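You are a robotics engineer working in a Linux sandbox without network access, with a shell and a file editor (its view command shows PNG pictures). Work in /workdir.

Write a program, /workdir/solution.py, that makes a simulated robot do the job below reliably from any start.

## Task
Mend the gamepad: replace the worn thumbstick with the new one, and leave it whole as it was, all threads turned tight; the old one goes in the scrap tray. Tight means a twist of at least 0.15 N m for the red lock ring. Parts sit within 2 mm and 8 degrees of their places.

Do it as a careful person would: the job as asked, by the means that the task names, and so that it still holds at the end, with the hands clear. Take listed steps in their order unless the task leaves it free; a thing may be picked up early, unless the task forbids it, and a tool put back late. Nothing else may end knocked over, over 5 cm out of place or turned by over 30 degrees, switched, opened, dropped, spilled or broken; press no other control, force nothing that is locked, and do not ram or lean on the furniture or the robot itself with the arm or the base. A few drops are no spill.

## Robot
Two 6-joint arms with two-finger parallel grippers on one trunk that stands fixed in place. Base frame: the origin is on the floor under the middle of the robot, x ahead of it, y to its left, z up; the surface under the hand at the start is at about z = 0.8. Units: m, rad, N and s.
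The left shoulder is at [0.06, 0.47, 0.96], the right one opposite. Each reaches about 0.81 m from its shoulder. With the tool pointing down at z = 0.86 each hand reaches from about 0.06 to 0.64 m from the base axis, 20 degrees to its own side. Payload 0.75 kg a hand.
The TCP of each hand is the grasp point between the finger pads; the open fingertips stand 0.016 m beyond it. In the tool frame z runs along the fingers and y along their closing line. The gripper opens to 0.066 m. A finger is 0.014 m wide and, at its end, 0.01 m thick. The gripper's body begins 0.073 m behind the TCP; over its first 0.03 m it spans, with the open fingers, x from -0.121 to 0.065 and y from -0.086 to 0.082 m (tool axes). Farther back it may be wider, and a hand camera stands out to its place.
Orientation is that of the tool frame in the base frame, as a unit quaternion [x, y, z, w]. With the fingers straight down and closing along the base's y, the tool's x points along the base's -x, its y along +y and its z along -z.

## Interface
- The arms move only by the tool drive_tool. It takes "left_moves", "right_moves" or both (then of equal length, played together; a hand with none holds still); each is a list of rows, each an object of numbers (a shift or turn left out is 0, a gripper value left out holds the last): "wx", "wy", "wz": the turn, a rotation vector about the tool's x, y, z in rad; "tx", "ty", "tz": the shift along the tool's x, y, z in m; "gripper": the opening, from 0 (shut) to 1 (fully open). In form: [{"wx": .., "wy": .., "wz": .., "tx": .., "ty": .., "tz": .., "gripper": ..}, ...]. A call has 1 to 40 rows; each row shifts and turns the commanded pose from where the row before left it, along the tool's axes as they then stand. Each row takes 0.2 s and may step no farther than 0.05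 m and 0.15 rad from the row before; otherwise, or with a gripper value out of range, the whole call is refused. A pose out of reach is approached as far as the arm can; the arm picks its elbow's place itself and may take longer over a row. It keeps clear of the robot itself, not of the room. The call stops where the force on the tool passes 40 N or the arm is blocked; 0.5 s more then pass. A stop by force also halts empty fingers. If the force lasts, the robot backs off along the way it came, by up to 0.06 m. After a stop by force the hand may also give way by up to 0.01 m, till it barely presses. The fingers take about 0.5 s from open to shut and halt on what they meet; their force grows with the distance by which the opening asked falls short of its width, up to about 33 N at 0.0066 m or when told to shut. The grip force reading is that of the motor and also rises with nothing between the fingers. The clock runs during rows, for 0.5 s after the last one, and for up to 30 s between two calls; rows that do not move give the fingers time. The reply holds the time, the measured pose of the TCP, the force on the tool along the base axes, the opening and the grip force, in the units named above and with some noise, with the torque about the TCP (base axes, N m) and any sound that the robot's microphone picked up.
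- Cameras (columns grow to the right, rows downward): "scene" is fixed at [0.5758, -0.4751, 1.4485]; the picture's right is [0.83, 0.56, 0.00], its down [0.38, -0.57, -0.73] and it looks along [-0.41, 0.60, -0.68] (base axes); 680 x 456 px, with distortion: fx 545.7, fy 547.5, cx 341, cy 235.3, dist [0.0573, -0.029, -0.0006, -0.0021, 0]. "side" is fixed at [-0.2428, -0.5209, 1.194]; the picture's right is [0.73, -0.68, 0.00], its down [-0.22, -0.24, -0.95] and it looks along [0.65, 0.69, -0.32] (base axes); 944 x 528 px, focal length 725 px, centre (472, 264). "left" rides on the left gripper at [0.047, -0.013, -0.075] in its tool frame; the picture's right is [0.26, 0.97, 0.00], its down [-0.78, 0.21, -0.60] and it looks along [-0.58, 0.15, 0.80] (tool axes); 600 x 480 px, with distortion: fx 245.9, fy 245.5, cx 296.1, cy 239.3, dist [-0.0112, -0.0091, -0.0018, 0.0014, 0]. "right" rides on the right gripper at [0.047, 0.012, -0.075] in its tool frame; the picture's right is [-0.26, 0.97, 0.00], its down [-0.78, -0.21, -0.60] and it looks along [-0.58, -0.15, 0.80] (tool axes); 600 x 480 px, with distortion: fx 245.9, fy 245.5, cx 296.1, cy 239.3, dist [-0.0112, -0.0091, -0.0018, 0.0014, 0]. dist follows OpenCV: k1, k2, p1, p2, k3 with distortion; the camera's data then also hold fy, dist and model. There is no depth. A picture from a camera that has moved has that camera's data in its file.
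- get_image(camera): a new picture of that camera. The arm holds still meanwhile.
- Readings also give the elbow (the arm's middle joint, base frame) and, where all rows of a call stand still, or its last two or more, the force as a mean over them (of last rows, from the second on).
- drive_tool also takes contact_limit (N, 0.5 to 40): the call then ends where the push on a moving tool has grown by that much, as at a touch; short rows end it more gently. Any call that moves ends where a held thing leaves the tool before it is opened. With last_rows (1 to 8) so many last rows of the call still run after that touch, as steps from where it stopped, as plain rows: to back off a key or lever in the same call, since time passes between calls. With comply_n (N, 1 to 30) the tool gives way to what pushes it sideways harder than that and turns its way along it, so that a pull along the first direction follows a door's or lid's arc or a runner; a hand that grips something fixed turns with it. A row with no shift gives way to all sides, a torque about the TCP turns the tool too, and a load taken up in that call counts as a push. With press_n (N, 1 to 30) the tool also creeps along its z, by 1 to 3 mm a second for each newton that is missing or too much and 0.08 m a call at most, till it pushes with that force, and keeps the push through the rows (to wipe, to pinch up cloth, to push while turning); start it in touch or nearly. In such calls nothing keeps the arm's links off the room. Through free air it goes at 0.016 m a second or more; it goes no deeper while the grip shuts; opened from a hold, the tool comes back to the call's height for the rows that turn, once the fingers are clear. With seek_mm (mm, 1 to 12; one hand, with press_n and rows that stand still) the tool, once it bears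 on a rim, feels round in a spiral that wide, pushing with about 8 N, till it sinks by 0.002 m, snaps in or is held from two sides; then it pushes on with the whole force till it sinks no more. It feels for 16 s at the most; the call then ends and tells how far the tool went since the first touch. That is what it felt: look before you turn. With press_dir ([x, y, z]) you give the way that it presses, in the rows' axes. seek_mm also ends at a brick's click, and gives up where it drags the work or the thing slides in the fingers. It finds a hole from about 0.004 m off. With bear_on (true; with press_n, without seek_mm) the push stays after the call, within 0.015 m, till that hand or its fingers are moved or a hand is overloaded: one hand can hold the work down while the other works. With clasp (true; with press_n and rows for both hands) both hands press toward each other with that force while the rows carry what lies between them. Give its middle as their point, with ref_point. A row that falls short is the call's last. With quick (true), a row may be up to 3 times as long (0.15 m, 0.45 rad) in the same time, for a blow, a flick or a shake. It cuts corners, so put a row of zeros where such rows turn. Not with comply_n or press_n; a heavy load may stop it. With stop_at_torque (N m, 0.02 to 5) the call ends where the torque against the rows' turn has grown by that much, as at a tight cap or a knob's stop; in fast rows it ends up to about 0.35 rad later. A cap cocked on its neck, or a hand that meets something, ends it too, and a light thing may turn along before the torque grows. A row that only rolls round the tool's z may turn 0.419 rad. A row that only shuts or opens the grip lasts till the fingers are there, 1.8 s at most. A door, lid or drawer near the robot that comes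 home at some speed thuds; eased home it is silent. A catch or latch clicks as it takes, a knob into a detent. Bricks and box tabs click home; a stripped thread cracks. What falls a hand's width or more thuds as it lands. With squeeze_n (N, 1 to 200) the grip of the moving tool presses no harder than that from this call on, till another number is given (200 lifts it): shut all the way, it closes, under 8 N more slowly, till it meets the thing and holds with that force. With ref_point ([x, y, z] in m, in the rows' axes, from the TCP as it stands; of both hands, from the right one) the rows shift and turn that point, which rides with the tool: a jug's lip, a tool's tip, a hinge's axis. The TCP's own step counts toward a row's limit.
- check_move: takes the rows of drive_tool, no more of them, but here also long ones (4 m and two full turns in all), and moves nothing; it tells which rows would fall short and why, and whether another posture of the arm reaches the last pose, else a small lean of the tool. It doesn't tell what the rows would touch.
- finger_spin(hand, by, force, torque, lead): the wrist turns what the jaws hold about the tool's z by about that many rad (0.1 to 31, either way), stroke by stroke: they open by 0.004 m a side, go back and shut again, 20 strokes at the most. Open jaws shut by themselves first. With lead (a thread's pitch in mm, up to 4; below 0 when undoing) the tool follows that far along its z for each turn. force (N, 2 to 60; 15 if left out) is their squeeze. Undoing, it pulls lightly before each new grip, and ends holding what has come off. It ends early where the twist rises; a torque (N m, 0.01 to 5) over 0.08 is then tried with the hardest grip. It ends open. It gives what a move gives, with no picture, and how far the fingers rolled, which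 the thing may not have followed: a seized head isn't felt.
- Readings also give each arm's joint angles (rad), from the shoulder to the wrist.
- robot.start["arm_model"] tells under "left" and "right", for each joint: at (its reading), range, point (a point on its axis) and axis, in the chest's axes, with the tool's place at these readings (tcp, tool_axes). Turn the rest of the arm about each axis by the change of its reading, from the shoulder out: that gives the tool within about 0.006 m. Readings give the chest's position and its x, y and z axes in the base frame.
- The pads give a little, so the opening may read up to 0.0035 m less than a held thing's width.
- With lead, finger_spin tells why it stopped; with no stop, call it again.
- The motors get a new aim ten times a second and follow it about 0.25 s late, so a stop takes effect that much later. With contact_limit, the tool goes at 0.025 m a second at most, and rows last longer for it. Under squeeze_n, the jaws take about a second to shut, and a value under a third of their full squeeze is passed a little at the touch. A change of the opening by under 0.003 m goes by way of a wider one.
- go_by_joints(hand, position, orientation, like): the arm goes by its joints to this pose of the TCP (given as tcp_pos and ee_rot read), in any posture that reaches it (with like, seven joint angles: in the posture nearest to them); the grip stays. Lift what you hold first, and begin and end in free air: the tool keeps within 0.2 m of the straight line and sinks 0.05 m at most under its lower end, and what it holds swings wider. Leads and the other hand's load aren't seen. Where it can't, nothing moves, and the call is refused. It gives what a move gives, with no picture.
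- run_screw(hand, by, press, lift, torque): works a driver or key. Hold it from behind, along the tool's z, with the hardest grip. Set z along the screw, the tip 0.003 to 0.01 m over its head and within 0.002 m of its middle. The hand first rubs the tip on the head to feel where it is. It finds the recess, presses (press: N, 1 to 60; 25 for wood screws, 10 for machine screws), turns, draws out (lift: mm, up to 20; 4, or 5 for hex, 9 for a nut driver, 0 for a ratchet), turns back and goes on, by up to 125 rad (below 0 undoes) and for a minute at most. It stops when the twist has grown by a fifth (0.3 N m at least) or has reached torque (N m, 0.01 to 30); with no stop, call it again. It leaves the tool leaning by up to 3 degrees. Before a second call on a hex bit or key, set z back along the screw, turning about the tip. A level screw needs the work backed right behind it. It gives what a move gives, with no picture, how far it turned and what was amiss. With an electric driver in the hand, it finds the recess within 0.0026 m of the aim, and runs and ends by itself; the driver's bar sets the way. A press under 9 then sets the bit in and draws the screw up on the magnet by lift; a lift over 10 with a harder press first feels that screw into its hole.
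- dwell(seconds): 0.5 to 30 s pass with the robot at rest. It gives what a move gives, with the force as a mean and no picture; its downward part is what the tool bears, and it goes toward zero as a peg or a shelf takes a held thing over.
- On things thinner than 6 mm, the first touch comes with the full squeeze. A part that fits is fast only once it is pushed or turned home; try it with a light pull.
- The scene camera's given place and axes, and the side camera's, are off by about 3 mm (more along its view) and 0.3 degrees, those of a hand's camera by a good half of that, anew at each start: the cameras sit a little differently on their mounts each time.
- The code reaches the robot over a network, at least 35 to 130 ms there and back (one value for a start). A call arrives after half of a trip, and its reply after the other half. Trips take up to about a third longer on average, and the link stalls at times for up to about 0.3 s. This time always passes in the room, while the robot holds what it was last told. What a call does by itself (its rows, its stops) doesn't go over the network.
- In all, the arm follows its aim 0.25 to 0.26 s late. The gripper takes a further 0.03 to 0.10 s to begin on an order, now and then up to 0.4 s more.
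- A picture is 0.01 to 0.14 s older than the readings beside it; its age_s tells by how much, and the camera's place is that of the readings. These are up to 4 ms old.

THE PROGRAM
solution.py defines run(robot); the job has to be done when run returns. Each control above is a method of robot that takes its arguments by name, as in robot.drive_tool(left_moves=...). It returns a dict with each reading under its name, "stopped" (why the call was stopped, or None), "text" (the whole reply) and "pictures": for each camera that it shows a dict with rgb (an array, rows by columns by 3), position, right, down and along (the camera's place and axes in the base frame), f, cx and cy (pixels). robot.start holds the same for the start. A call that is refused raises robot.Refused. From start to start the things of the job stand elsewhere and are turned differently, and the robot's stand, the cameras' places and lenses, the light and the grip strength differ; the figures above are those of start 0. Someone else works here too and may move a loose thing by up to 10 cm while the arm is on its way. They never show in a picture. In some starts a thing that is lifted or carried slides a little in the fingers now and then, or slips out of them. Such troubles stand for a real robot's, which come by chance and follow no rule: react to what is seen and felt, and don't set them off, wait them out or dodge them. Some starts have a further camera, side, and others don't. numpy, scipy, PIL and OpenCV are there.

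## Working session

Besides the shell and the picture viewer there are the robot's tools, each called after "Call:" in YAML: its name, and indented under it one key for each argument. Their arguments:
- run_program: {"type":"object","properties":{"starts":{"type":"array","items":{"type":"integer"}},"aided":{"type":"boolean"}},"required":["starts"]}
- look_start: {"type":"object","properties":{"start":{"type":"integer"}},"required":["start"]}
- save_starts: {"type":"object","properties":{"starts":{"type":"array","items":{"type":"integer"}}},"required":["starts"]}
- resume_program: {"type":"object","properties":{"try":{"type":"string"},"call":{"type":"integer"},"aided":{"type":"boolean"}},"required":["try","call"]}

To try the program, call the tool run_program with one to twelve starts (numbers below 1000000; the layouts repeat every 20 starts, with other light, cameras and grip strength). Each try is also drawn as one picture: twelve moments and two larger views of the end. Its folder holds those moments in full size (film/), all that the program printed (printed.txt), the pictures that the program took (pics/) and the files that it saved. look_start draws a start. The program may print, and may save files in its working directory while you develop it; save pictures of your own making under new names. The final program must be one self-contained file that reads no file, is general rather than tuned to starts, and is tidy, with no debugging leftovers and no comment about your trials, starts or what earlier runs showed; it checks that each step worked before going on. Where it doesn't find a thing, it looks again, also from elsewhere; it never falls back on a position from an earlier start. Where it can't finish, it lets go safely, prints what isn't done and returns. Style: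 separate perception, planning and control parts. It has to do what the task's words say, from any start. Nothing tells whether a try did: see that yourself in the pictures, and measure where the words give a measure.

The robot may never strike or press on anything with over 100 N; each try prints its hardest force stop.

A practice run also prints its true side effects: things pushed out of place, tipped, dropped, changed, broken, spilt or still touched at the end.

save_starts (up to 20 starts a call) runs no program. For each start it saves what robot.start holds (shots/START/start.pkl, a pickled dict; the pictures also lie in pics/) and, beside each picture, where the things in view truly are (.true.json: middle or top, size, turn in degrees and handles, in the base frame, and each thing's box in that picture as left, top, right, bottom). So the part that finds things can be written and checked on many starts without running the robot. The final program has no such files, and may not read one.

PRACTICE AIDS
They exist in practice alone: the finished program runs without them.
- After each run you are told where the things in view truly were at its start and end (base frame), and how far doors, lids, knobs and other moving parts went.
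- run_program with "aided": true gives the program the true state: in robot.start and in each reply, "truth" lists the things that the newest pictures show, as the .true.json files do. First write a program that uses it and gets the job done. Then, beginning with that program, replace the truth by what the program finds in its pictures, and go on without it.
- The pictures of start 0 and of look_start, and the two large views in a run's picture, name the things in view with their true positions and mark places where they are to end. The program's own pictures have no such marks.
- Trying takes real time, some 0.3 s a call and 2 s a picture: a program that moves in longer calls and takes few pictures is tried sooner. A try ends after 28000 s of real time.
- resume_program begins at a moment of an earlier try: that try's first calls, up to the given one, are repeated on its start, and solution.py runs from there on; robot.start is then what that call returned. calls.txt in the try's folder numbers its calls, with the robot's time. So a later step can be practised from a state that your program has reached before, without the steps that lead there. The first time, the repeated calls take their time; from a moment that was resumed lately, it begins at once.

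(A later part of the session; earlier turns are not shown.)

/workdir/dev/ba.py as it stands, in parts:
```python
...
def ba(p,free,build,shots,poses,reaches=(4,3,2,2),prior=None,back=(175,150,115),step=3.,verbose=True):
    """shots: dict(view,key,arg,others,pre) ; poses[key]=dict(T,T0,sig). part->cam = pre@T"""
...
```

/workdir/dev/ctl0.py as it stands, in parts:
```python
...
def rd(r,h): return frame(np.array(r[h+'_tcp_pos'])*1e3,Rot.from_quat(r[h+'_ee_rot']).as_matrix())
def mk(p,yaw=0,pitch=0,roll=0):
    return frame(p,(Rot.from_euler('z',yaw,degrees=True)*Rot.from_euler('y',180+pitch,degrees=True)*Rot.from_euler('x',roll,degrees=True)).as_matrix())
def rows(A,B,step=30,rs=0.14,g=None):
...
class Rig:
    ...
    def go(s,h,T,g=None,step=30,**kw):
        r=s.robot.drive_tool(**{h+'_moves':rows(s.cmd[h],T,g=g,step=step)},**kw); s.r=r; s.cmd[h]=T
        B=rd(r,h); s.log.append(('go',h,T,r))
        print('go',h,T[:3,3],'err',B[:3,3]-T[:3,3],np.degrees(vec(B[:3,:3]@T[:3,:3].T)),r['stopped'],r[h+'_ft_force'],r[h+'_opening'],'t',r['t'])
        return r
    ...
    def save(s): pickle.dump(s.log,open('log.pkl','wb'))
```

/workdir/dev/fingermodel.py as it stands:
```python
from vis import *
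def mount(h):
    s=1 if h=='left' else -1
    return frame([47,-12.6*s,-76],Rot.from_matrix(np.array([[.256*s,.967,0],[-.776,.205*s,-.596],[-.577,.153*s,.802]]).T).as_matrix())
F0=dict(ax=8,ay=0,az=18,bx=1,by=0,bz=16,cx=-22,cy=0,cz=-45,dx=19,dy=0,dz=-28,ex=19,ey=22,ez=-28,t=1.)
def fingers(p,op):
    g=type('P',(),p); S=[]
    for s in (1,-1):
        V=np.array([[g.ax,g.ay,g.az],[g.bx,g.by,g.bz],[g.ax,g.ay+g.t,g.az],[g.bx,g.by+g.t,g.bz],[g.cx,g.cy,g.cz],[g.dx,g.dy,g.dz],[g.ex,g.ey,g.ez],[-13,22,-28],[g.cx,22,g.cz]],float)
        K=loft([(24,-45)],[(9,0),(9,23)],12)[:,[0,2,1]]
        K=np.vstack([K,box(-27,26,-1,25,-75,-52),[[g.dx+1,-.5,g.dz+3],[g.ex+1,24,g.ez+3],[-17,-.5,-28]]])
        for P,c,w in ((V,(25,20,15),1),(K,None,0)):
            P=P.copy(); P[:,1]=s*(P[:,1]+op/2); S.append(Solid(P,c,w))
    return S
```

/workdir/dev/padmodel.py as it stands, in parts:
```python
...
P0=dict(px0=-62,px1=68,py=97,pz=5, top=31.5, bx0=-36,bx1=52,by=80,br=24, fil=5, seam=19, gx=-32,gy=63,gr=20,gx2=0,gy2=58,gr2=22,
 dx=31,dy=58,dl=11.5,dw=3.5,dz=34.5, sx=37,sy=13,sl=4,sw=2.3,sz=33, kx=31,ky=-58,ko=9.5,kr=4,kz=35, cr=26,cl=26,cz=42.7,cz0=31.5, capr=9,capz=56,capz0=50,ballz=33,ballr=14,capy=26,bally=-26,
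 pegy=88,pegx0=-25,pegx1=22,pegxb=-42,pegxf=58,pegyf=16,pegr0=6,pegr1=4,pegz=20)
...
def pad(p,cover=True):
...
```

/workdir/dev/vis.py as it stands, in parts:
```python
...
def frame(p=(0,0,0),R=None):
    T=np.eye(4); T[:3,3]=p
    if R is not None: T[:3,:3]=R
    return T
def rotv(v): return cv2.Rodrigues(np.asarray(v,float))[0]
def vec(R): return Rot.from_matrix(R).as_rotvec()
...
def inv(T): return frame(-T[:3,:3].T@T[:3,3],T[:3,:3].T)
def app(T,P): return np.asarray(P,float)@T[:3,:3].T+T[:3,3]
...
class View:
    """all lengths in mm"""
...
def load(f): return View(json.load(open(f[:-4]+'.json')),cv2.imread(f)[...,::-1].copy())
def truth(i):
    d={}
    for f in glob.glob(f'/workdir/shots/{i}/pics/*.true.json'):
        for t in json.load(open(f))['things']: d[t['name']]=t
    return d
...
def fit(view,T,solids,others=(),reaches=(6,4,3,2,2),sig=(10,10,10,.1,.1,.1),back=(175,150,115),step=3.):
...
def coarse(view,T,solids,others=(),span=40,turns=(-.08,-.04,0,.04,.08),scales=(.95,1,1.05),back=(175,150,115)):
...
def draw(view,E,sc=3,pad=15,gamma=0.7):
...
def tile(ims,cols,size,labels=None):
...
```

View /workdir/pics/a.png

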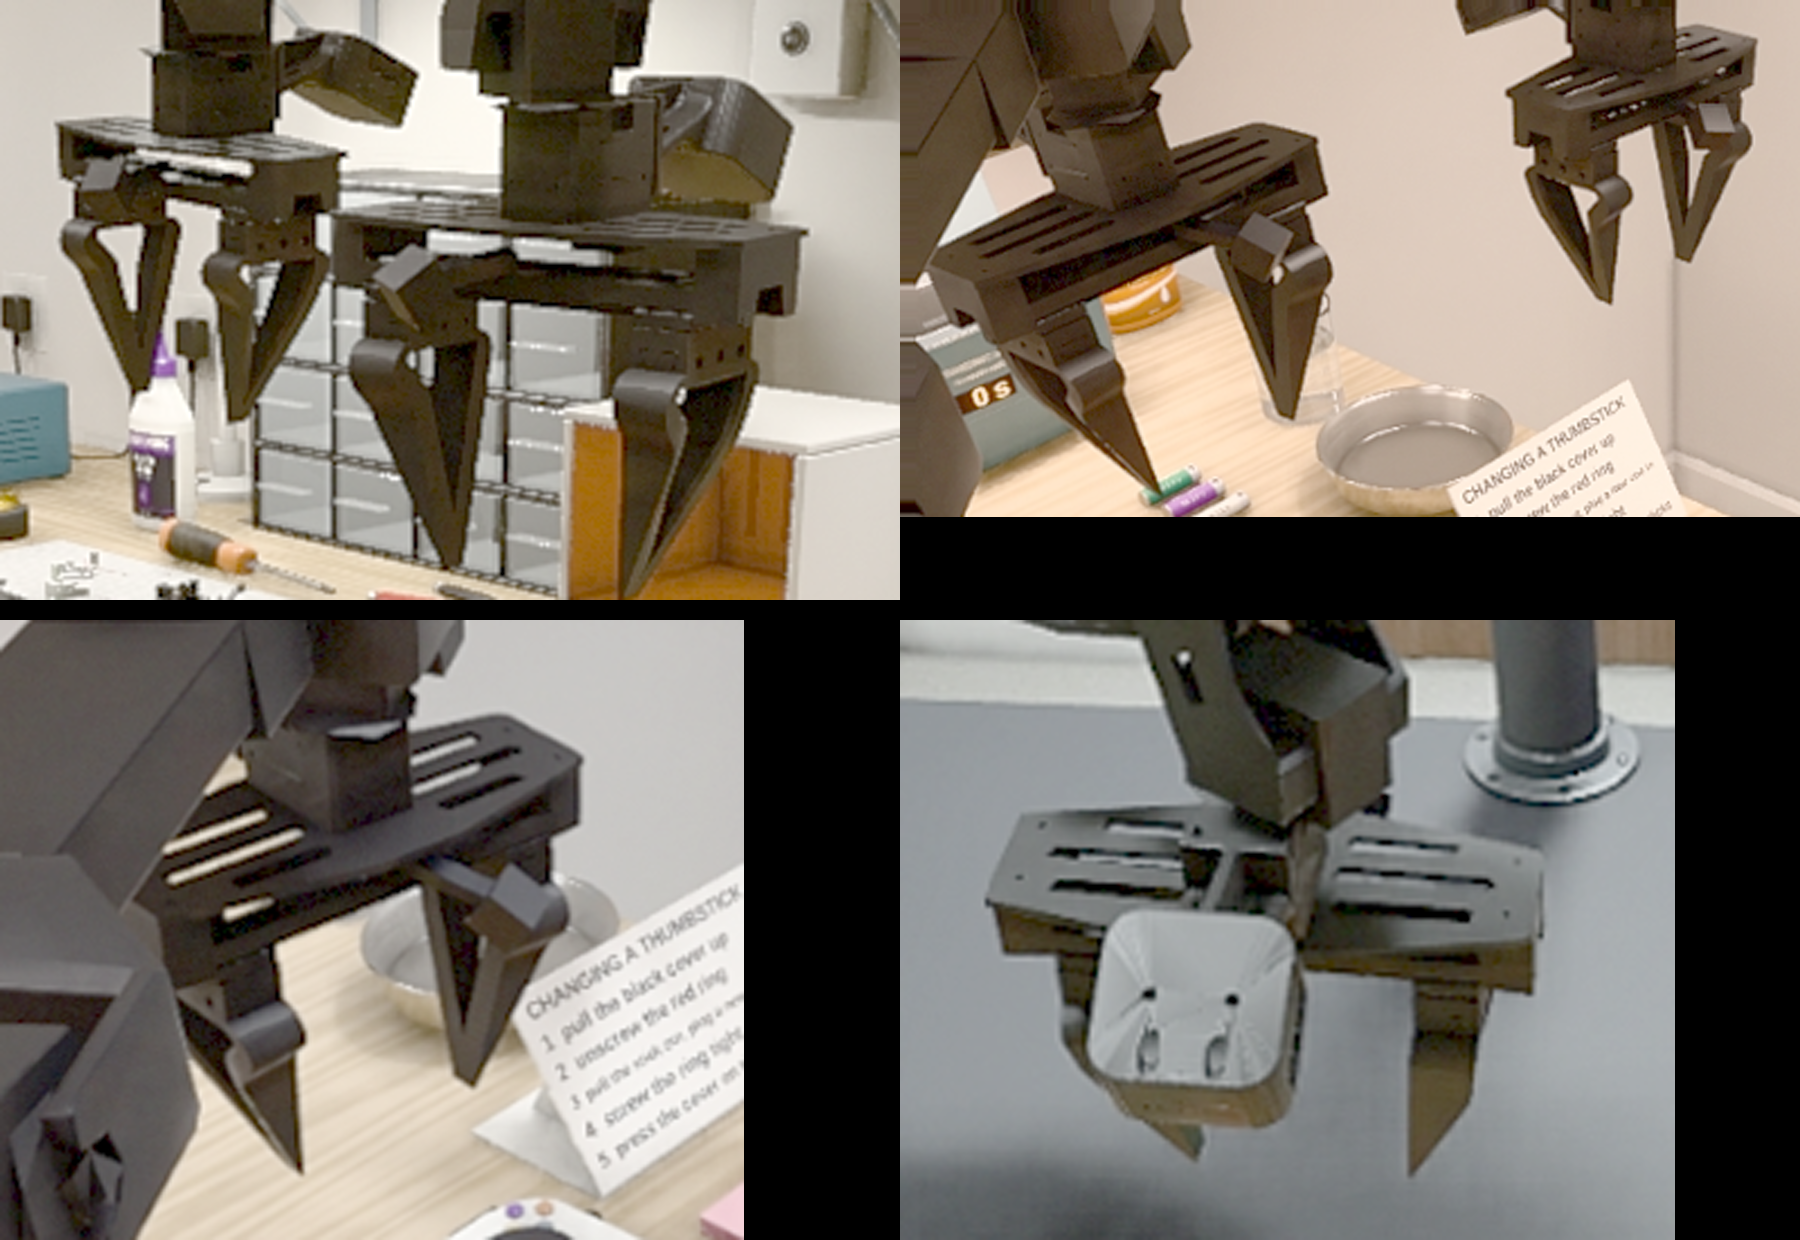

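```bash
cd /workdir/dev; sed -i "s/^F0=.*/F0=dict(ax=8.44,ay=0.09,az=16.21,bx=-1.29,by=-0.06,bz=15.81,cx=-23.02,cy=5.87,cz=-45,dx=18.5,dy=1.7,dz=-28,ex=17.27,ey=21.1,ez=-28,t=1.66)/" fingermodel.py
cat > t5.py <<'EOF'
from ba import *
from fingermodel import *
from padmodel import *
P=dict(P0,bx0=-31,bx1=55,sx=40,pegr0=5,pegxb=-38,px0=-60)
S=pad(P); shots=[];poses={}; info=[]
def addhand(key,h,v,op,M,W):
    oth=[(M,fingers(F0,op))]
    T=inv(v.T)@W; T,sc=coarse(v,T,S,oth); T,q,E=fit(v,T,S,oth)
    Tc=W@inv(T); print(key,round(sc,2),round(q,2),Tc[:3,3]-v.T[:3,3],np.degrees(vec(Tc[:3,:3]@v.T[:3,:3].T)))
    if q>.35 and len(E['uv'])>150:
        poses[key]=dict(T=T,T0=T,sig=[50]*3+[.3]*3); shots.append(dict(view=v,key=key,others=oth,W=W))
for st in (0,7):
    c=np.array(truth(st)['black oval cover']['centre'])*1e3; W=frame([c[0],c[1],800])
    s=pickle.load(open(f'../shots/{st}/start.pkl','rb')); M={}
    for h in ('left','right'): M[h],q,_=fit(View(s['pictures'][h]),inv(mount(h)),fingers(F0,s[h+'_opening']*1e3),reaches=(12,8,4,2,2),sig=[2]*3+[.003]*3)
    for k,e in enumerate(pickle.load(open(f'../runs/003_start{st}/log.pkl','rb'))):
        if e[0]=='pic' and e[2]=='pad': addhand((st,k),e[1],View(e[4]['pictures'][e[1]]),e[3][e[1]+'_opening']*1e3,M[e[1]],W)
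for i in range(20):
    c=np.array(truth(i)['black oval cover']['centre'])*1e3; W=frame([c[0],c[1],800])
    for n in ('scene','side'):
        v=load(f'../shots/{i}/pics/000_{n}.png'); T0=inv(v.T)@W
        T,sc=coarse(v,T0,S,span=14,turns=(0,),scales=(1,)); 
        poses[(i,n)]=dict(T=T,T0=T0,sig=[3.5]*3+[.005]*3,about=inv(T0)[:3,3]); shots.append(dict(view=v,key=(i,n),W=W,w=.5))
free=[k for k in P if k not in ('ballz','ballr','bally','cz0','gx2')]
prior=dict(cr=(26,.2),cl=(26,.1),top=(31.4,.1),cz=(42.6,.3),capz=(56,.5),capy=(26,.2),pz=(5,.3))
P=ba(P,free,lambda p,a:pad(dict(p,cz0=p['top'])),shots,poses,reaches=(5,4,3,3,2,2),prior=prior)
print(P); pickle.dump((P,shots,poses),open('padba.pkl','wb'))
save('../pics/a.png',tile([draw(s['view'],s['E']) for s in shots[1:72:6]],3,(640,480)))
EOF
time python3 t5.py
```

```text
(0, 3) 0.46 0.68 [-4.422 -4.133 -2.097] [ 2.207 -4.304 -1.515]
(0, 5) 0.5 0.64 [-3.106 -3.038 -2.773] [ 2.392 -3.855 -2.179]
(0, 7) 0.48 0.7 [-3.897 -5.186 -4.385] [ 3.655 -3.546 -2.074]
(0, 9) 0.45 0.65 [-5.086 -1.203 -5.15 ] [ 2.554 -3.363 -3.093]
(0, 11) 0.54 0.71 [-3.921 -6.46  -0.134] [ 3.337 -3.442 -0.725]
(0, 13) 0.51 0.65 [-8.688 -6.583 -0.355] [ 3.032 -3.697 -3.384]
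(0, 15) 0.48 0.67 [-7.588 -5.022  2.376] [ 2.125 -3.62  -3.331]
(0, 17) 0.45 0.67 [-8.464 -4.917 -0.346] [ 2.536 -3.256 -3.574]
(0, 19) 0.48 0.71 [-4.646 -6.168  0.772] [ 2.73  -4.437 -2.092]
(0, 21) 0.44 0.69 [-5.248 -3.044 -1.554] [ 2.549 -3.901 -2.72 ]
(0, 23) 0.5 0.66 [-3.122 -7.32  -2.816] [ 3.284 -3.665 -1.388]
(0, 25) 0.46 0.65 [-3.337 -5.657 -2.39 ] [ 3.658 -3.959 -3.099]
(0, 27) 0.54 0.76 [-1.826 -3.386  0.629] [ 3.09  -3.57  -2.594]
(0, 29) 0.47 0.68 [-2.968 -8.964  0.609] [ 2.942 -4.3   -2.554]
(0, 31) 0.51 0.7 [-1.943 -4.339  1.418] [ 2.722 -3.135 -2.286]
(0, 33) 0.51 0.72 [-1.521 -6.766  3.163] [ 2.763 -3.358 -3.131]
(0, 35) 0.53 0.66 [-3.5   -6.78   5.169] [ 3.369 -3.37  -2.082]
(0, 37) 0.42 0.64 [ -3.62  -10.3     6.007] [ 3.253 -3.679 -3.05 ]
(0, 39) 0.54 0.71 [ -4.136 -10.103   1.717] [ 3.221 -3.969 -1.401]
(0, 41) 0.48 0.73 [-1.942 -8.491  3.109] [ 2.779 -3.946 -3.255]
(0, 63) 0.47 0.74 [-7.442 -1.806 -0.482] [ 0.739 -3.194  7.94 ]
(0, 65) 0.43 0.73 [-7.724 -1.629 -1.031] [ 0.567 -3.05   7.976]
(0, 67) 0.44 0.75 [-7.378 -1.344 -5.942] [-0.243 -2.659  7.943]
(0, 69) 0.45 0.7 [-7.501  0.709 -1.851] [ 1.571 -3.757  7.441]
(0, 71) 0.47 0.73 [-13.041  -2.607  -0.827] [ 2.114 -4.017  7.722]
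(0, 73) 0.44 0.72 [-14.053   0.537  -0.671] [ 0.229 -4.861  7.769]
(0, 75) 0.42 0.76 [-17.325   6.861   0.727] [-0.848 -3.981  8.077]
(0, 77) 0.43 0.77 [-15.378   8.902   2.14 ] [-0.459 -2.504  8.088]
(0, 79) 0.46 0.73 [-10.465  -0.324   0.349] [-1.275 -3.444  8.122]
(0, 81) 0.47 0.71 [-9.379 -0.63  -0.199] [-0.541 -4.176  7.871]
(0, 83) 0.43 0.72 [-1.856  0.11   0.987] [-0.662 -3.004  8.257]
(0, 85) 0.39 0.73 [-1.235 -0.208  0.768] [-0.221 -4.559  7.981]
(0, 87) 0.43 0.73 [-0.361  4.894  0.449] [ 0.052 -2.726  8.377]
(0, 89) 0.4 0.69 [1.753 5.386 0.514] [ 0.12  -2.348  8.467]
(0, 91) 0.35 0.74 [-1.859  9.351  4.967] [ 0.56  -5.212  7.655]
(0, 93) 0.38 0.71 [-2.587 11.103  4.148] [-0.757 -3.366  8.413]
(0, 95) 0.36 0.68 [-8.965 14.306  5.484] [-1.293 -3.622  8.205]
(0, 97) 0.35 0.7 [-8.401 13.305  4.495] [-0.152 -3.738  8.325]
(0, 99) 0.4 0.7 [-0.021  8.58   1.583] [-0.453 -2.164  8.311]
(0, 101) 0.37 0.68 [-0.49   7.456  1.715] [-0.65  -2.676  8.663]
(7, 3) 0.54 0.7 [-1.937  1.282  6.217] [-1.341  0.691  0.043]
(7, 5) 0.61 0.66 [-0.852  1.541  6.934] [-1.506  0.601  0.15 ]
(7, 7) 0.58 0.67 [1.308 1.883 7.235] [-1.669  0.953  0.018]
(7, 9) 0.6 0.64 [1.795 2.303 7.324] [-1.779  0.712  0.286]
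(7, 11) 0.55 0.69 [ 1.908 -2.916  4.151] [-0.445  1.484  0.009]
(7, 13) 0.59 0.62 [1.12  2.862 6.687] [-1.28   0.834  0.339]
(7, 15) 0.57 0.66 [1.099 3.423 5.135] [-1.289  1.102  0.252]
(7, 17) 0.53 0.62 [2.47  4.241 5.545] [-1.466  0.846  0.205]
(7, 19) 0.58 0.71 [-3.028 -0.264  5.291] [-0.621  0.812  0.074]
(7, 21) 0.62 0.66 [-0.083  1.041  6.971] [-1.297  0.687  0.255]
(7, 23) 0.6 0.65 [-0.531 -0.534  6.257] [-0.919  0.836 -0.006]
(7, 25) 0.56 0.64 [-2.797 -1.245  5.777] [-0.373  0.02   0.253]
(7, 27) 0.59 0.73 [-1.882  3.72   4.923] [-1.536  0.334  0.322]
(7, 29) 0.55 0.64 [-3.792 -0.543  4.045] [-0.575  0.311  0.359]
(7, 31) 0.56 0.68 [0.73  5.576 2.673] [-2.219  0.761  0.284]
(7, 33) 0.54 0.72 [-0.445  3.49   3.759] [-1.602  0.764  0.356]
(7, 35) 0.55 0.62 [0.723 2.332 4.415] [-1.313  0.778 -0.241]
(7, 37) 0.52 0.6 [-0.439  2.421  4.019] [-1.042  0.903  0.168]
(7, 39) 0.6 0.68 [-1.674  0.248  5.036] [-0.709  0.789  0.153]
(7, 41) 0.57 0.73 [-3.641  1.376  3.693] [-0.653  0.331  0.637]
(7, 63) 0.58 0.7 [-4.569  0.045  0.046] [-1.428 -1.363  2.221]
(7, 65) 0.58 0.69 [-4.362  1.067  0.427] [-1.678 -1.306  2.164]
(7, 67) 0.59 0.69 [-4.353 -0.121  0.154] [-1.433 -1.311  2.229]
(7, 69) 0.59 0.69 [-2.134  3.063  1.176] [-1.663 -1.321  2.43 ]
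(7, 71) 0.62 0.72 [-1.198  4.857  1.156] [-1.981 -1.347  2.38 ]
(7, 73) 0.61 0.7 [-2.623  2.883  0.975] [-2.062 -1.886  2.57 ]
(7, 75) 0.56 0.71 [0.233 4.483 1.254] [-2.945 -1.501  2.407]
(7, 77) 0.6 0.67 [-0.052  4.074  0.447] [-2.772 -1.038  2.14 ]
(7, 79) 0.63 0.72 [-3.147  2.18   1.421] [-2.113 -1.568  2.287]
(7, 81) 0.58 0.72 [-2.573  1.838  1.629] [-2.127 -1.722  2.473]
(7, 83) 0.57 0.79 [-3.284  3.485  3.281] [-2.923 -0.953  2.231]
(7, 85) 0.51 0.71 [-4.175 -1.79   1.687] [-1.955 -1.736  2.619]
(7, 87) 0.54 0.72 [-3.461 -2.578  2.521] [-1.645 -0.834  2.403]
(7, 89) 0.55 0.77 [-3.139 -2.888  2.741] [-1.558 -0.781  2.442]
(7, 91) 0.54 0.74 [-0.935 -4.916  2.485] [-1.693 -1.34   2.721]
(7, 93) 0.56 0.73 [-2.524 -2.572  4.014] [-2.43  -1.178  2.347]
(7, 95) 0.59 0.76 [-1.624 -3.672  2.843] [-2.1   -1.627  2.272]
(7, 97) 0.59 0.71 [ 0.281 -3.565  3.172] [-1.958 -1.225  2.553]
(7, 99) 0.55 0.77 [-3.875 -3.013  2.52 ] [-1.753 -0.656  2.129]
(7, 101) 0.55 0.7 [-3.937 -3.313  1.959] [-1.935 -1.259  2.359]
reach 5 n 62157 inl 0.925 med 0.147
reach 4 n 62749 inl 0.958 med 0.143
reach 3 n 62883 inl 0.959 med 0.139
reach 3 n 62891 inl 0.96 med 0.139
reach 2 n 62878 inl 0.96 med 0.138
reach 2 n 62881 inl 0.96 med 0.138
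{'px0': (-59.75, 0.06), 'px1': (67.8, 0.08), 'py': (95.69, 0.09), 'pz': (3.99, 0.11), 'top': (31.11, 0.07), 'bx0': (-30.98, 0.04), 'bx1': (54.8, 0.06), 'by': (80.49, 0.08), 'br': (32.44, 0.14), 'fil': (5.71, 0.11), 'seam': (18.82, 0.09), 'gx': (-29.84, 0.07), 'gy': (62.9, 0.06), 'gr': (19.81, 0.05), 'gy2': (53.66, 0.22), 'gr2': (27.51, 0.22), 'dx': (30.95, 0.04), 'dy': (56.93, 0.06), 'dl': (11.22, 0.04), 'dw': (3.53, 0.03), 'dz': (33.15, 0.12), 'sx': (40.94, 0.05), 'sy': (12.97, 0.04), 'sl': (4.23, 0.04), 'sw': (2.21, 0.04), 'sz': (31.76, 0.14), 'kx': (30.94, 0.04), 'ky': (-56.86, 0.05), 'ko': (9.97, 0.02), 'kr': (4.59, 0.02), 'kz': (33.75, 0.11), 'cr': (25.84, 0.03), 'cl': (25.91, 0.03), 'cz': (42.0, 0.08), 'capr': (9.67, 0.04), 'capz': (54.8, 0.14), 'capz0': (54.7, 0.15), 'capy': (26.0, 0.05), 'pegy': (89.12, 0.09), 'pegx0': (-25.89, 0.07), 'pegx1': (22.03, 0.07), 'pegxb': (-37.41, 0.08), 'pegxf': (61.33, 0.1), 'pegyf': (15.99, 0.08), 'pegr0': (5.92, 0.05), 'pegr1': (5.83, 0.06), 'pegz': (17.95, 0.17)}
{'px0': -59.754, 'px1': 67.799, 'py': 95.685, 'pz': 3.989, 'top': 31.115, 'bx0': -30.979, 'bx1': 54.798, 'by': 80.486, 'br': 32.437, 'fil': 5.708, 'seam': 18.82, 'gx': -29.836, 'gy': 62.895, 'gr': 19.808, 'gx2': 0, 'gy2': 53.661, 'gr2': 27.513, 'dx': 30.952, 'dy': 56.933, 'dl': 11.217, 'dw': 3.526, 'dz': 33.151, 'sx': 40.938, 'sy': 12.971, 'sl': 4.231, 'sw': 2.21, 'sz': 31.764, 'kx': 30.943, 'ky': -56.858, 'ko': 9.975, 'kr': 4.59, 'kz': 33.749, 'cr': 25.838, 'cl': 25.91, 'cz': 41.996, 'cz0': 31.5, 'capr': 9.668, 'capz': 54.796, 'capz0': 54.698, 'ballz': 33, 'ballr': 14, 'capy': 26.004, 'bally': -26, 'pegy': 89.122, 'pegx0': -25.89, 'pegx1': 22.029, 'pegxb': -37.415, 'pegxf': 61.328, 'pegyf': 15.99, 'pegr0': 5.924, 'pegr1': 5.83, 'pegz': 17.948}
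real	1m34.930s
user	1m50.737s
sys	0m23.033s
```

View /workdir/pics/a.png

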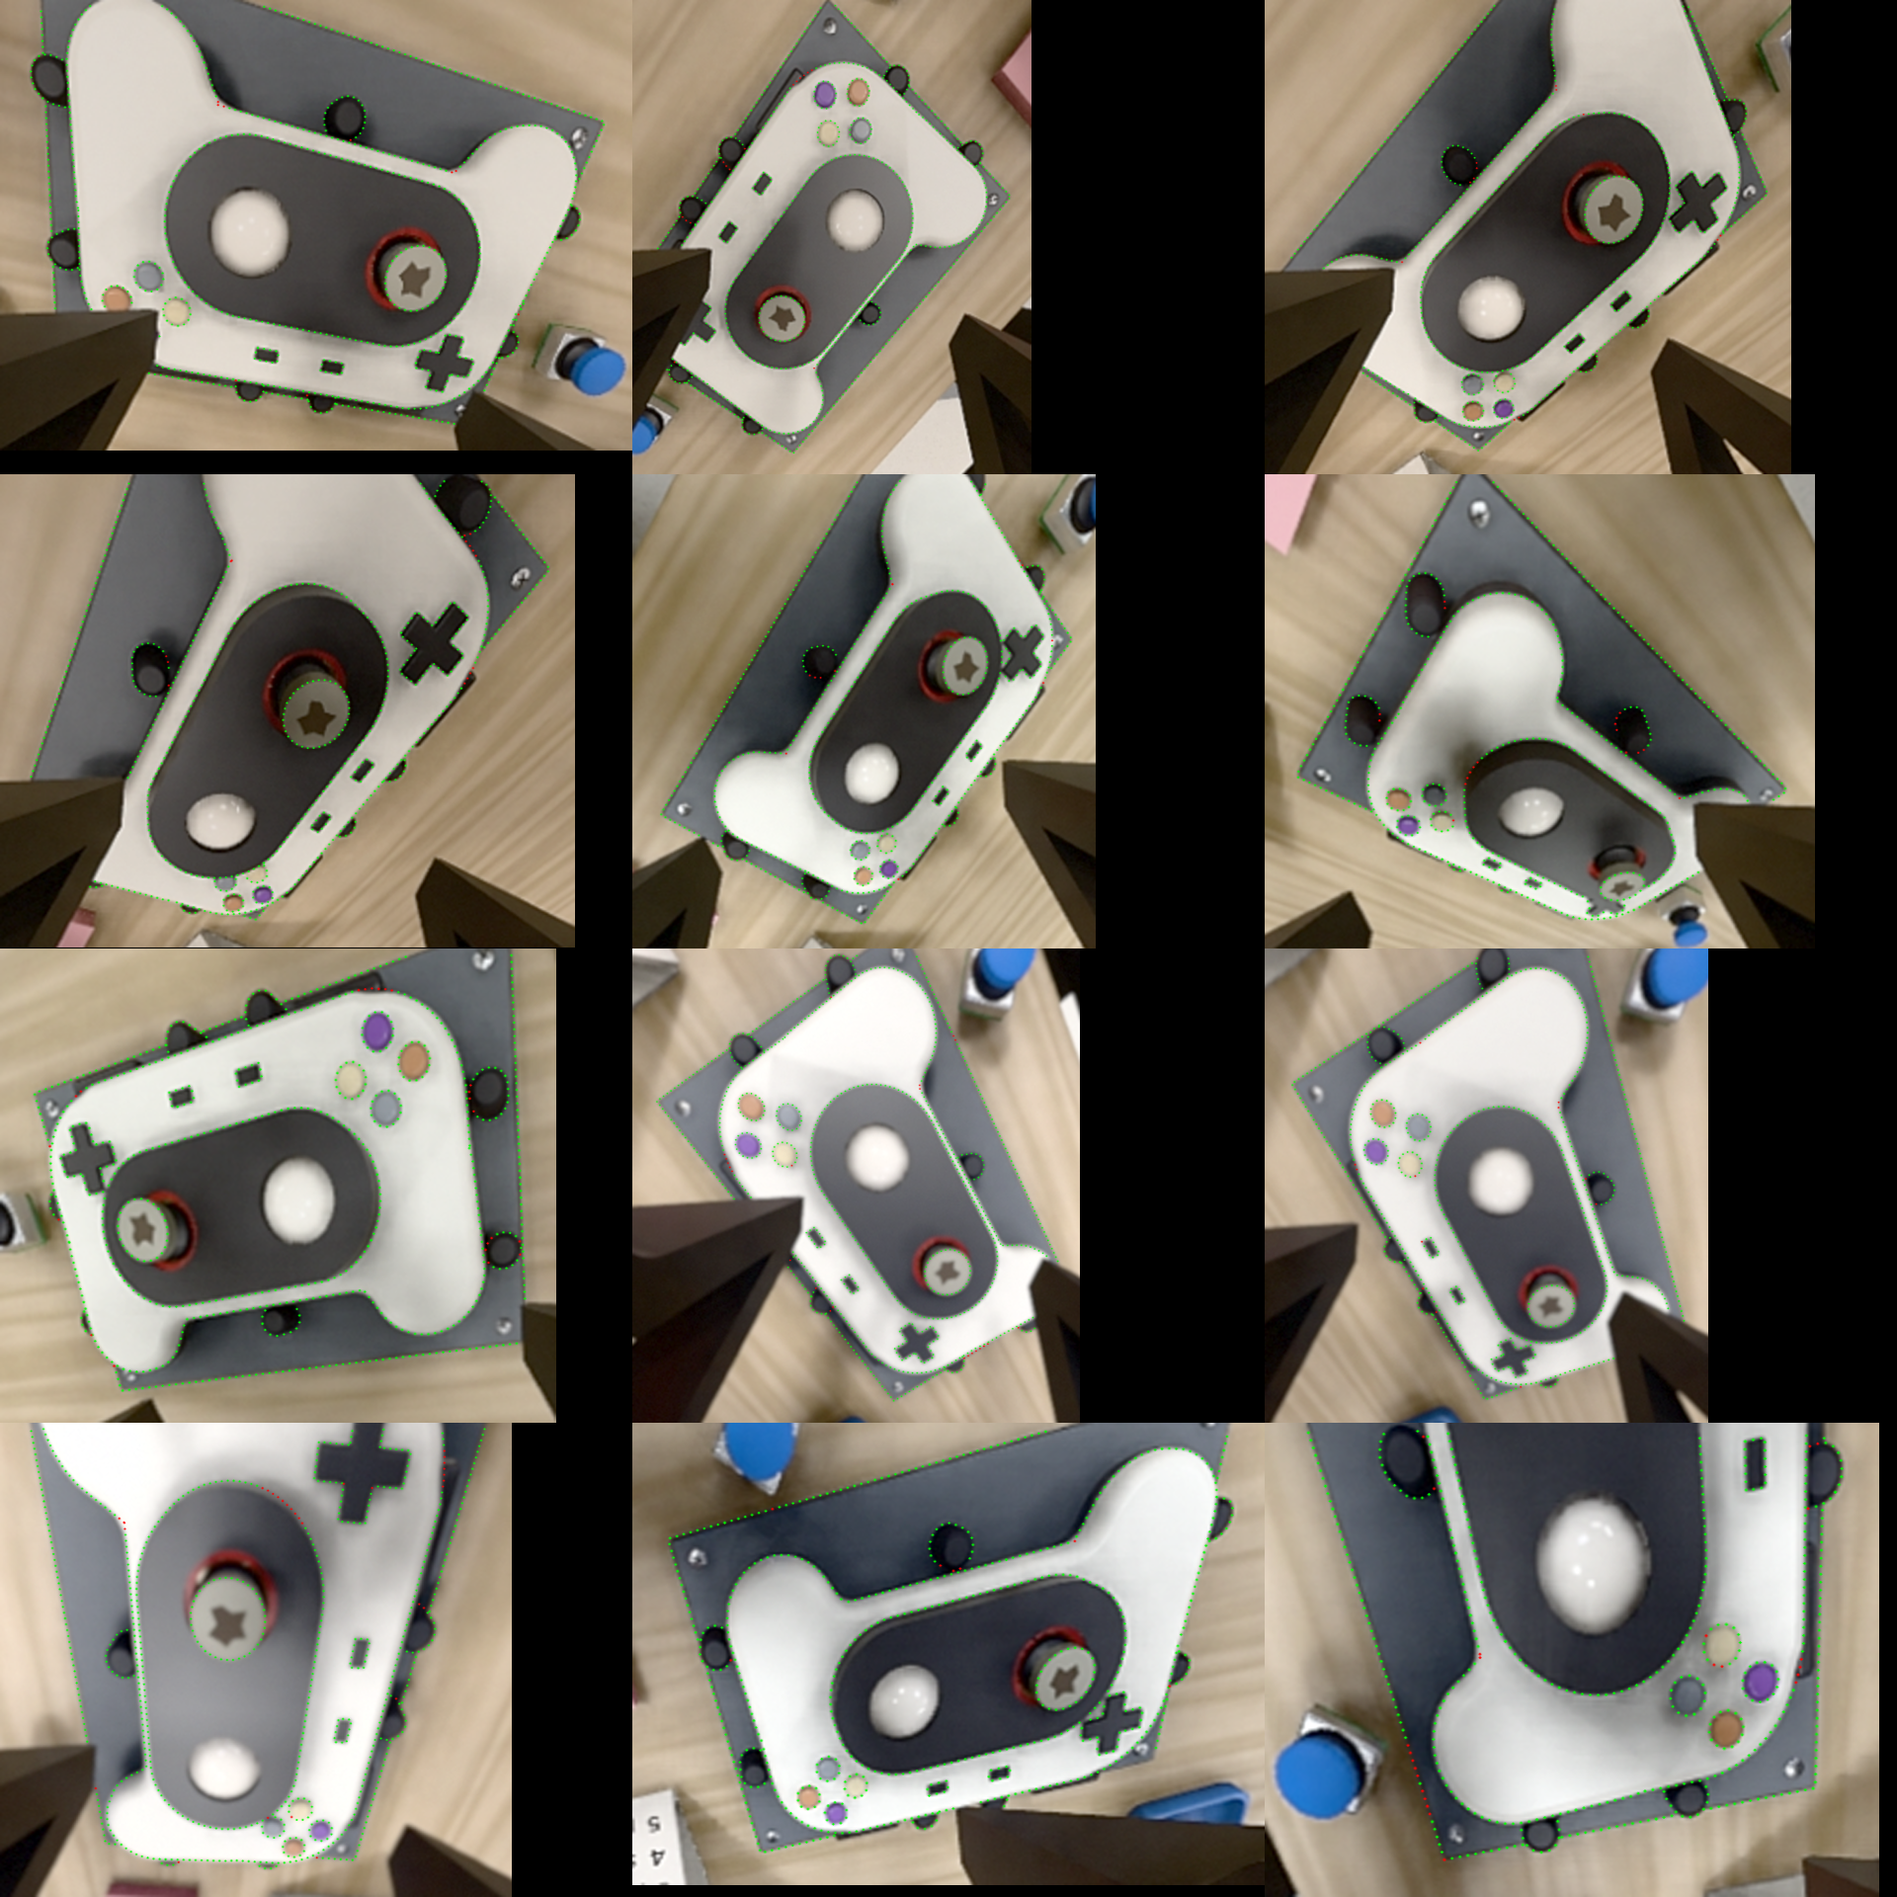

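```bash
cd /workdir/dev; cat > t6.py <<'EOF'
from ctl0 import *
from fingermodel import *
from scipy.optimize import least_squares
P,shots,poses=pickle.load(open('padba.pkl','rb'))
IDX=[0,1,3,4,5,6]
def fk(m,q):
    T=frame([0,0,960])
    for i,qq in zip(IDX,q):
        a=np.array(m['axis'][i]); p=np.array(m['point'][i])*1e3
        R=rotv(a/np.linalg.norm(a)*(qq-m['at'][i])); T=T@frame(p-R@p,R)
    return T@frame(np.array(m['tcp'])*1e3,Rot.from_matrix(np.array(m['tool_axes']).T).as_matrix())
def ik(m,T,q):
    def f(q):
        D=inv(T)@fk(m,q); return np.r_[D[:3,3],vec(D[:3,:3])*100]
    return least_squares(f,q).x
for st in (0,7):
    S=pickle.load(open(f'../shots/{st}/start.pkl','rb')); L=pickle.load(open(f'../runs/003_start{st}/log.pkl','rb'))
    for h in ('left','right'):
        m=S['arm_model'][h]; print(st,h); prev=None
        for sh in shots:
            if sh['key'][0]!=st or isinstance(sh['key'][1],str): continue
            k=sh['key'][1]; e=L[k]
            if e[1]!=h: continue
            Tt=sh['W']@inv(poses[sh['key']]['T'])@sh['others'][0][0]
            q0=np.array(e[3][h+'_joint angles'])[IDX]
            q=ik(m,sh['view'].T@inv(mount(h)),q0); qt=ik(m,Tt,q); qc=ik(m,L[k-1][2],q)
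            print(np.round(q,2),'true-read',np.round((qt-q)*1e3).astype(int),'moved',np.round((q-prev)*1e3).astype(int) if prev is not None else '', 'cmd-read',np.round((qc-q)*1e3).astype(int) if h=='left' and k<15 else ''); prev=q
EOF
python3 t6.py
```

```text
0 left
[0.94 0.71 0.83 0.   1.79 0.93] true-read [ 33  11 -10 -85  -3   5] moved  cmd-read [ 0  5  0  6 -4  1]
[0.84 0.64 1.03 0.08 1.59 0.85] true-read [ 33  10  -8 -85  -5   4] moved [ -92  -60  201   82 -196  -82] cmd-read [ -2 -26  12   7 -11  -9]
[0.79 0.63 1.02 0.15 1.64 1.56] true-read [ 33   7  -3 -84  -6   3] moved [-52 -11  -9  67  46 717] cmd-read [ -3 -32  21   3  -9   0]
[0.76 0.55 1.29 0.28 1.4  1.48] true-read [ 33   8  -4 -84  -7   2] moved [ -35  -82  261  130 -240  -84] cmd-read [ -4 -26  17   7 -12 -12]
[ 0.9   0.84  0.55 -0.04  1.98  2.47] true-read [ 32   9  -7 -82   1   5] moved [ 142  291 -735 -317  588  994] cmd-read [ -1 -11  22   1 -16  -3]
[0.88 0.21 1.75 0.06 0.87 2.45] true-read [ 38   9  -4 -92  -6  15] moved [  -16  -635  1202    92 -1110   -27] cmd-read [ -5 -26  19  10  -9  -8]
[ 0.92  0.21  1.73 -0.05  0.95  3.06] true-read [ 36   9  -5 -87  -3  10] moved [  38   -2  -23 -103   77  613] cmd-read 
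[0.81 0.22 1.74 0.23 0.86 2.77] true-read [ 37   9  -4 -89  -5   9] moved [-116   18    9  280  -95 -288] cmd-read 
[ 1.05  0.39  1.3  -0.26  1.39  1.98] true-read [ 33  11 -10 -86   1   6] moved [ 249  169 -441 -488  532 -790] cmd-read 
[0.88 0.49 1.29 0.04 1.3  1.77] true-read [ 34   9  -7 -88  -3   7] moved [-178   99   -4  298  -92 -213] cmd-read 
[0.84 0.77 0.72 0.06 1.87 0.68] true-read [ 32  10  -9 -83  -3   3] moved [  -41   280  -572    16   579 -1088] cmd-read 
[0.84 0.4  1.46 0.11 1.22 0.65] true-read [ 34   9  -7 -86  -6   6] moved [   0 -369  734   54 -658  -29] cmd-read 
[ 0.75  0.27  1.51  0.19  1.2  -0.26] true-read [ 36   7  -3 -84 -11   6] moved [ -89 -128   54   74  -16 -908] cmd-read 
[ 0.98  0.58  1.22 -0.12  1.45  0.06] true-read [ 34  14 -14 -83  -1   6] moved [ 233  302 -287 -304  249  312] cmd-read 
[ 0.72  0.52  1.19  0.22  1.47 -1.04] true-read [ 34   6  -2 -80  -9   4] moved [ -258   -56   -39   337    21 -1093] cmd-read 
[ 0.82  0.42  1.46  0.11  1.17 -0.94] true-read [ 35  12 -12 -82  -2   7] moved [  96  -95  272 -108 -303   93] cmd-read 
[ 0.76  0.48  1.14  0.18  1.53 -1.67] true-read [ 36   8  -5 -83  -4   6] moved [ -58   50 -321   72  364 -723] cmd-read 
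[ 0.9   0.39  1.44  0.01  1.22 -1.52] true-read [ 36  12 -11 -83  -1   8] moved [ 143  -82  307 -178 -316  146] cmd-read 
[ 0.91  0.67  0.88 -0.04  1.74 -0.29] true-read [ 34  10  -9 -82  -4   7] moved [  12  276 -567  -46  522 1232] cmd-read 
[ 0.96  0.26  1.72 -0.15  0.95 -0.15] true-read [ 36  13 -11 -86  -4  10] moved [  44 -409  840 -114 -789  140] cmd-read 
0 right
[ 1.13  0.97  0.25 -0.09  1.77  1.09] true-read [  20  -36   70  -21  -75 -121] moved  cmd-read 
[ 1.13  0.98  0.27 -0.09  1.76  1.09] true-read [  20  -49   98  -21  -90 -119] moved [ 0 12 18  0 -9  2] cmd-read 
[ 1.13  1.    0.2  -0.09  1.81  1.1 ] true-read [  20  -37   91  -22  -78 -121] moved [  1  21 -76   0  48  11] cmd-read 
[1.03 1.04 0.28 0.14 1.74 1.04] true-read [  19  -67  130  -23 -111 -134] moved [-95  37  82 237 -70 -66] cmd-read 
[0.99 0.87 0.53 0.13 1.62 1.76] true-read [  20  -39   75  -24  -82 -129] moved [ -42 -171  253  -17 -121  721] cmd-read 
[1.07 0.56 1.17 0.03 1.07 1.84] true-read [  21  -13   22  -25  -52 -120] moved [  85 -303  642  -99 -546   84] cmd-read 
[ 1.15  0.54  1.21 -0.16  1.07  2.69] true-read [  21  -10   18  -25  -47 -118] moved [  73  -28   40 -188    1  845] cmd-read 
[ 1.14  1.02  0.26 -0.16  1.75  2.61] true-read [  20  -50   94  -20  -86 -118] moved [  -7  481 -957    4  679  -80] cmd-read 
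[ 1.2   0.51  1.14 -0.28  1.19  1.56] true-read [  22   -7   10  -25  -40 -118] moved [   60  -506   885  -125  -565 -1050] cmd-read 
[ 1.13  0.54  1.21 -0.12  1.02  1.44] true-read [  21   -8   11  -24  -42 -118] moved [ -68   32   73  162 -171 -119] cmd-read 
[ 1.16  0.58  1.06 -0.25  1.27  0.46] true-read [  21  -12   21  -21  -50 -120] moved [  31   33 -152 -129  252 -981] cmd-read 
[ 1.09  0.43  1.43 -0.1   0.89  0.35] true-read [  23  -10   13  -28  -44 -114] moved [ -69 -148  372  150 -374 -106] cmd-read 
[ 1.16  0.78  0.68 -0.2   1.55 -0.4 ] true-read [  21  -27   53  -21  -71 -117] moved [  67  353 -753 -101  657 -752] cmd-read 
[ 1.1   0.78  0.75 -0.16  1.51 -0.45] true-read [  20  -21   41  -19  -63 -121] moved [-59  -5  67  37 -41 -46] cmd-read 
[ 1.05  0.44  1.3   0.06  1.   -1.35] true-read [  23  -15   25  -26  -55 -119] moved [ -54 -337  548  217 -507 -901] cmd-read 
[ 1.16  0.56  1.16 -0.27  1.11 -1.1 ] true-read [  21  -13   25  -21  -54 -119] moved [ 118  123 -141 -325  113  253] cmd-read 
[ 1.22  0.45  1.34 -0.33  0.98 -1.69] true-read [  22  -10   21  -25  -49 -116] moved [  56 -114  183  -65 -136 -590] cmd-read 
[ 1.14  0.51  1.24 -0.17  1.09 -1.85] true-read [  23  -14   26  -24  -55 -117] moved [ -82   64 -101  169  113 -164] cmd-read 
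[ 1.19  0.94  0.33 -0.24  1.77 -0.67] true-read [  21  -62  123  -17 -104 -109] moved [  51  426 -906  -73  675 1176] cmd-read 
[ 1.2   0.73  0.96 -0.3   1.28 -0.56] true-read [  22  -15   30  -23  -57 -117] moved [   7 -211  625  -64 -487  118] cmd-read 
7 left
[0.96 0.41 1.34 0.   1.58 0.95] true-read [ -6  -4   2  20  -1 -11] moved  cmd-read [-2 10 -7  9 -1  3]
[0.85 0.38 1.46 0.08 1.42 0.84] true-read [ -7  -6   4  21  -4 -14] moved [-106  -22  118   80 -155 -109] cmd-read [ -3 -24  18  10 -12  -8]
[0.79 0.36 1.47 0.15 1.46 1.54] true-read [-10  -3   0  24   2 -16] moved [-60 -24   9  63  40 703] cmd-read [ -5 -18   8   9   0  -4]
[0.75 0.32 1.66 0.29 1.25 1.43] true-read [-10  -2  -1  23   3 -16] moved [ -41  -40  194  142 -206 -113] cmd-read [ -5 -22  10  11  -3  -9]
[ 0.91  0.47  1.2  -0.03  1.7   2.49] true-read [-10   1  -4  26   5 -14] moved [ 157  154 -458 -318  446 1063] cmd-read [ 4 -2  6  1 -6  5]
[ 0.9  -0.02  2.04  0.05  0.81  2.47] true-read [ -9  -4   0  25   4 -15] moved [  -8 -490  836   85 -893  -23] cmd-read [ -4 -15  10   7  -8 -11]
[ 0.95 -0.02  2.02 -0.06  0.87  3.06] true-read [-10  -4   1  30   3 -21] moved [  50    0  -15 -114   62  591] cmd-read 
[0.81 0.01 2.03 0.25 0.78 2.71] true-read [-13  -4   2  30   4 -23] moved [-140   28    6  311  -90 -351] cmd-read 
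[ 1.11  0.15  1.65 -0.28  1.28  2.03] true-read [-5 -2 -1 21  3 -9] moved [ 298  142 -375 -527  500 -677] cmd-read 
[0.9  0.26 1.66 0.03 1.16 1.75] true-read [ -7  -3  -1  20   2 -11] moved [-206  104   10  308 -121 -283] cmd-read 
[0.86 0.44 1.29 0.04 1.63 0.66] true-read [ -7  -5   4  22  -4 -13] moved [  -44   188  -378     7   474 -1087] cmd-read 
[0.86 0.17 1.8  0.11 1.1  0.63] true-read [ -7  -5   3  20  -4 -12] moved [   2 -279  510   67 -529  -33] cmd-read 
[ 0.75  0.04  1.81  0.19  1.13 -0.32] true-read [-11  -9  10  28  -9 -19] moved [-116 -121   17   84   26 -945] cmd-read 
[ 1.02  0.34  1.61 -0.13  1.3   0.07] true-read [ -6  -6   7  22  -8 -10] moved [ 273  294 -202 -323  172  391] cmd-read 
[ 0.73  0.27  1.57  0.21  1.34 -1.1 ] true-read [-13  -6   8  31  -6 -20] moved [ -290   -69   -42   340    39 -1171] cmd-read 
[ 0.84  0.2   1.79  0.11  1.05 -0.98] true-read [ -9  -6   4  28  -4 -16] moved [ 109  -73  221 -101 -286  121] cmd-read 
[ 0.77  0.22  1.52  0.17  1.4  -1.72] true-read [-13  -6   7  32  -4 -22] moved [ -68   26 -270   63  349 -744] cmd-read 
[ 0.93  0.16  1.78 -0.01  1.1  -1.53] true-read [-10  -8   6  30  -5 -18] moved [ 165  -60  258 -179 -303  195] cmd-read 
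[ 0.95  0.37  1.37 -0.06  1.53 -0.29] true-read [ -7 -10  11  24 -10 -12] moved [  12  208 -404  -46  431 1238] cmd-read 
[ 1.    0.05  2.   -0.18  0.86 -0.12] true-read [-6 -7  7 22 -9 -9] moved [  51 -318  630 -127 -671  166] cmd-read 
7 right
[ 1.2   0.95  0.26 -0.09  1.8   1.17] true-read [  7   4   5 -24   7 -41] moved  cmd-read 
[ 1.2   0.96  0.25 -0.1   1.8   1.17] true-read [  7  -8  28 -24  -5 -40] moved [ 0 10 -9 -2  7  0] cmd-read 
[ 1.2   0.97  0.24 -0.1   1.81  1.18] true-read [  7  -8  29 -23  -5 -41] moved [  0   5 -11  -2   7  14] cmd-read 
[1.09 0.95 0.47 0.19 1.66 1.08] true-read [  7  19 -28 -26  23 -39] moved [-115  -14  228  286 -151 -100] cmd-read 
[1.04 0.85 0.59 0.16 1.61 1.81] true-read [  8  14 -18 -25  19 -40] moved [ -41 -105  117  -24  -53  731] cmd-read 
[1.13 0.55 1.2  0.06 1.07 1.89] true-read [  7  11 -12 -27  18 -37] moved [  90 -295  616 -101 -532   77] cmd-read 
[ 1.21  0.54  1.21 -0.12  1.1   2.74] true-read [  7  11  -8 -27  16 -38] moved [  75  -13    8 -187   25  854] cmd-read 
[ 1.2   1.04  0.24 -0.11  1.8   2.67] true-read [  8  28 -45 -28  34 -45] moved [ -12  497 -969   17  700  -76] cmd-read 
[ 1.25  0.53  1.09 -0.23  1.25  1.59] true-read [  8  13 -12 -25  18 -39] moved [   58  -502   852  -128  -550 -1081] cmd-read 
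[ 1.19  0.55  1.2  -0.08  1.05  1.48] true-read [  6  12 -14 -25  20 -39] moved [ -66   16  111  152 -202 -103] cmd-read 
[ 1.22  0.59  1.04 -0.2   1.31  0.5 ] true-read [  7  14 -16 -22  21 -41] moved [  32   39 -159 -121  261 -982] cmd-read 
[ 1.16  0.42  1.45 -0.07  0.91  0.41] true-read [  8  10 -11 -29  20 -35] moved [ -57 -167  407  132 -396  -88] cmd-read 
[ 1.22  0.8   0.65 -0.15  1.6  -0.35] true-read [  6  20 -28 -21  27 -44] moved [  53  378 -802  -84  690 -762] cmd-read 
[ 1.16  0.79  0.74 -0.12  1.54 -0.4 ] true-read [  6  17 -24 -22  25 -42] moved [-56 -10  88  35 -58 -47] cmd-read 
[ 1.11  0.44  1.29  0.08  1.03 -1.28] true-read [  6  12 -15 -23  25 -40] moved [ -52 -347  557  197 -511 -879] cmd-read 
[ 1.22  0.56  1.15 -0.23  1.16 -1.06] true-read [  7  13 -14 -22  22 -42] moved [ 114  121 -142 -305  123  220] cmd-read 
[ 1.28  0.45  1.32 -0.29  1.03 -1.65] true-read [  8  11  -9 -25  20 -38] moved [  59 -108  169  -58 -128 -593] cmd-read 
[ 1.2   0.51  1.23 -0.12  1.13 -1.8 ] true-read [  6  12 -14 -24  23 -41] moved [ -82   58  -88  163  107 -153] cmd-read 
[ 1.24  0.97  0.29 -0.19  1.82 -0.65] true-read [  6  26 -39 -21  31 -46] moved [  43  453 -943  -70  684 1150] cmd-read 
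[ 1.25  0.72  0.97 -0.26  1.3  -0.54] true-read [  7  14 -17 -22  23 -42] moved [  11 -244  680  -64 -521  111] cmd-read 
```

```bash
cd /workdir/dev; cat > kin.py <<'EOF'
from vis import *
IDX=[0,1,3,4,5,6]
class Kin:
    def __init__(s,start,h):
        m=start['arm_model'][h]; C=frame(np.array(start['chest position'])*1e3,Rot.from_matrix(np.array(start['chest axes']).T).as_matrix())
        s.axis=np.array(m['axis'])[IDX]@C[:3,:3].T; s.axis/=np.linalg.norm(s.axis,axis=1)[:,None]
        s.point=app(C,np.array(m['point'])[IDX]*1e3); s.at=np.array(m['at'])[IDX]; s.range=np.array(m['range'])[IDX]
        s.tool=C@frame(np.array(m['tcp'])*1e3,Rot.from_matrix(np.array(m['tool_axes']).T).as_matrix())
    def fk(s,q,jac=False):
        T=np.eye(4); A=[];P=[]
        for a,p,d in zip(s.axis,s.point,q-s.at):
            A.append(T[:3,:3]@a); P.append(app(T,p)); R=rotv(a*d); T=T@frame(p-R@p,R)
        T=T@s.tool
        if not jac: return T
        A=np.array(A); return T,np.vstack([np.cross(A,T[:3,3]-np.array(P)).T,A.T])
    def ik(s,T,q,n=30):
        q=np.array(q,float); W=np.array([1,1,1,200,200,200.])
        for i in range(n):
            F,J=s.fk(q,True); e=np.r_[T[:3,3]-F[:3,3],vec(T[:3,:3]@F[:3,:3].T)]*W
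            if np.abs(e).max()<.005: break
            J=J*W[:,None]; d=np.linalg.solve(J.T@J+np.eye(6)*(1+.02*e@e),J.T@e); q+=d*min(1,.4/np.abs(d).max())
        return q
EOF
cat > ../solution.py <<'EOF'
import sys; sys.path.insert(0,'/workdir/dev')
from ctl0 import *
from kin import *
def run(robot):
    R=Rig(robot); tr={t['name']:t for t in robot.start['truth']}
    c=np.array(tr['black oval cover']['centre'])*1e3
    h='left'; K=Kin(robot.start,h); rng=np.random.default_rng(1)
    T=mk(c+[0,26,90],-60); R.go(h,T)
    q=K.ik(T,K.at); out=[]
    def step(d,still=0):
        nonlocal q
        q=q+d; T=K.fk(q)
        r=robot.drive_tool(left_moves=rows(R.cmd[h],T)+[{'tx':0.}]*still); R.cmd[h]=T
        qm=K.ik(rd(r,h),q); out.append((q.copy(),qm,r)); print(np.round(d*1e3).astype(int),'cmd-read',np.round((q-qm)*1e3,1),'read',np.round((qm-out[0][1])*1e3,1),r['left_ft_force'])
    step(np.zeros(6))
    sg=np.array([1,-1,1,1,1,1.])
    for d in [4]*10+[-4]*16+[4]*12: step(sg*d*1e-3)
    for i in range(3): step(np.zeros(6),5)
    for i in range(30):
        d=rng.choice([-1,1],6)*rng.uniform(10,50,6)*1e-3; d=np.where(np.abs(q+d-out[0][0])>0.06,-d,d); step(d); 
        if i%5==0: step(np.zeros(6),3)
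    pickle.dump(out,open('log.pkl','wb'))
EOF
```

```text
(no output)
```

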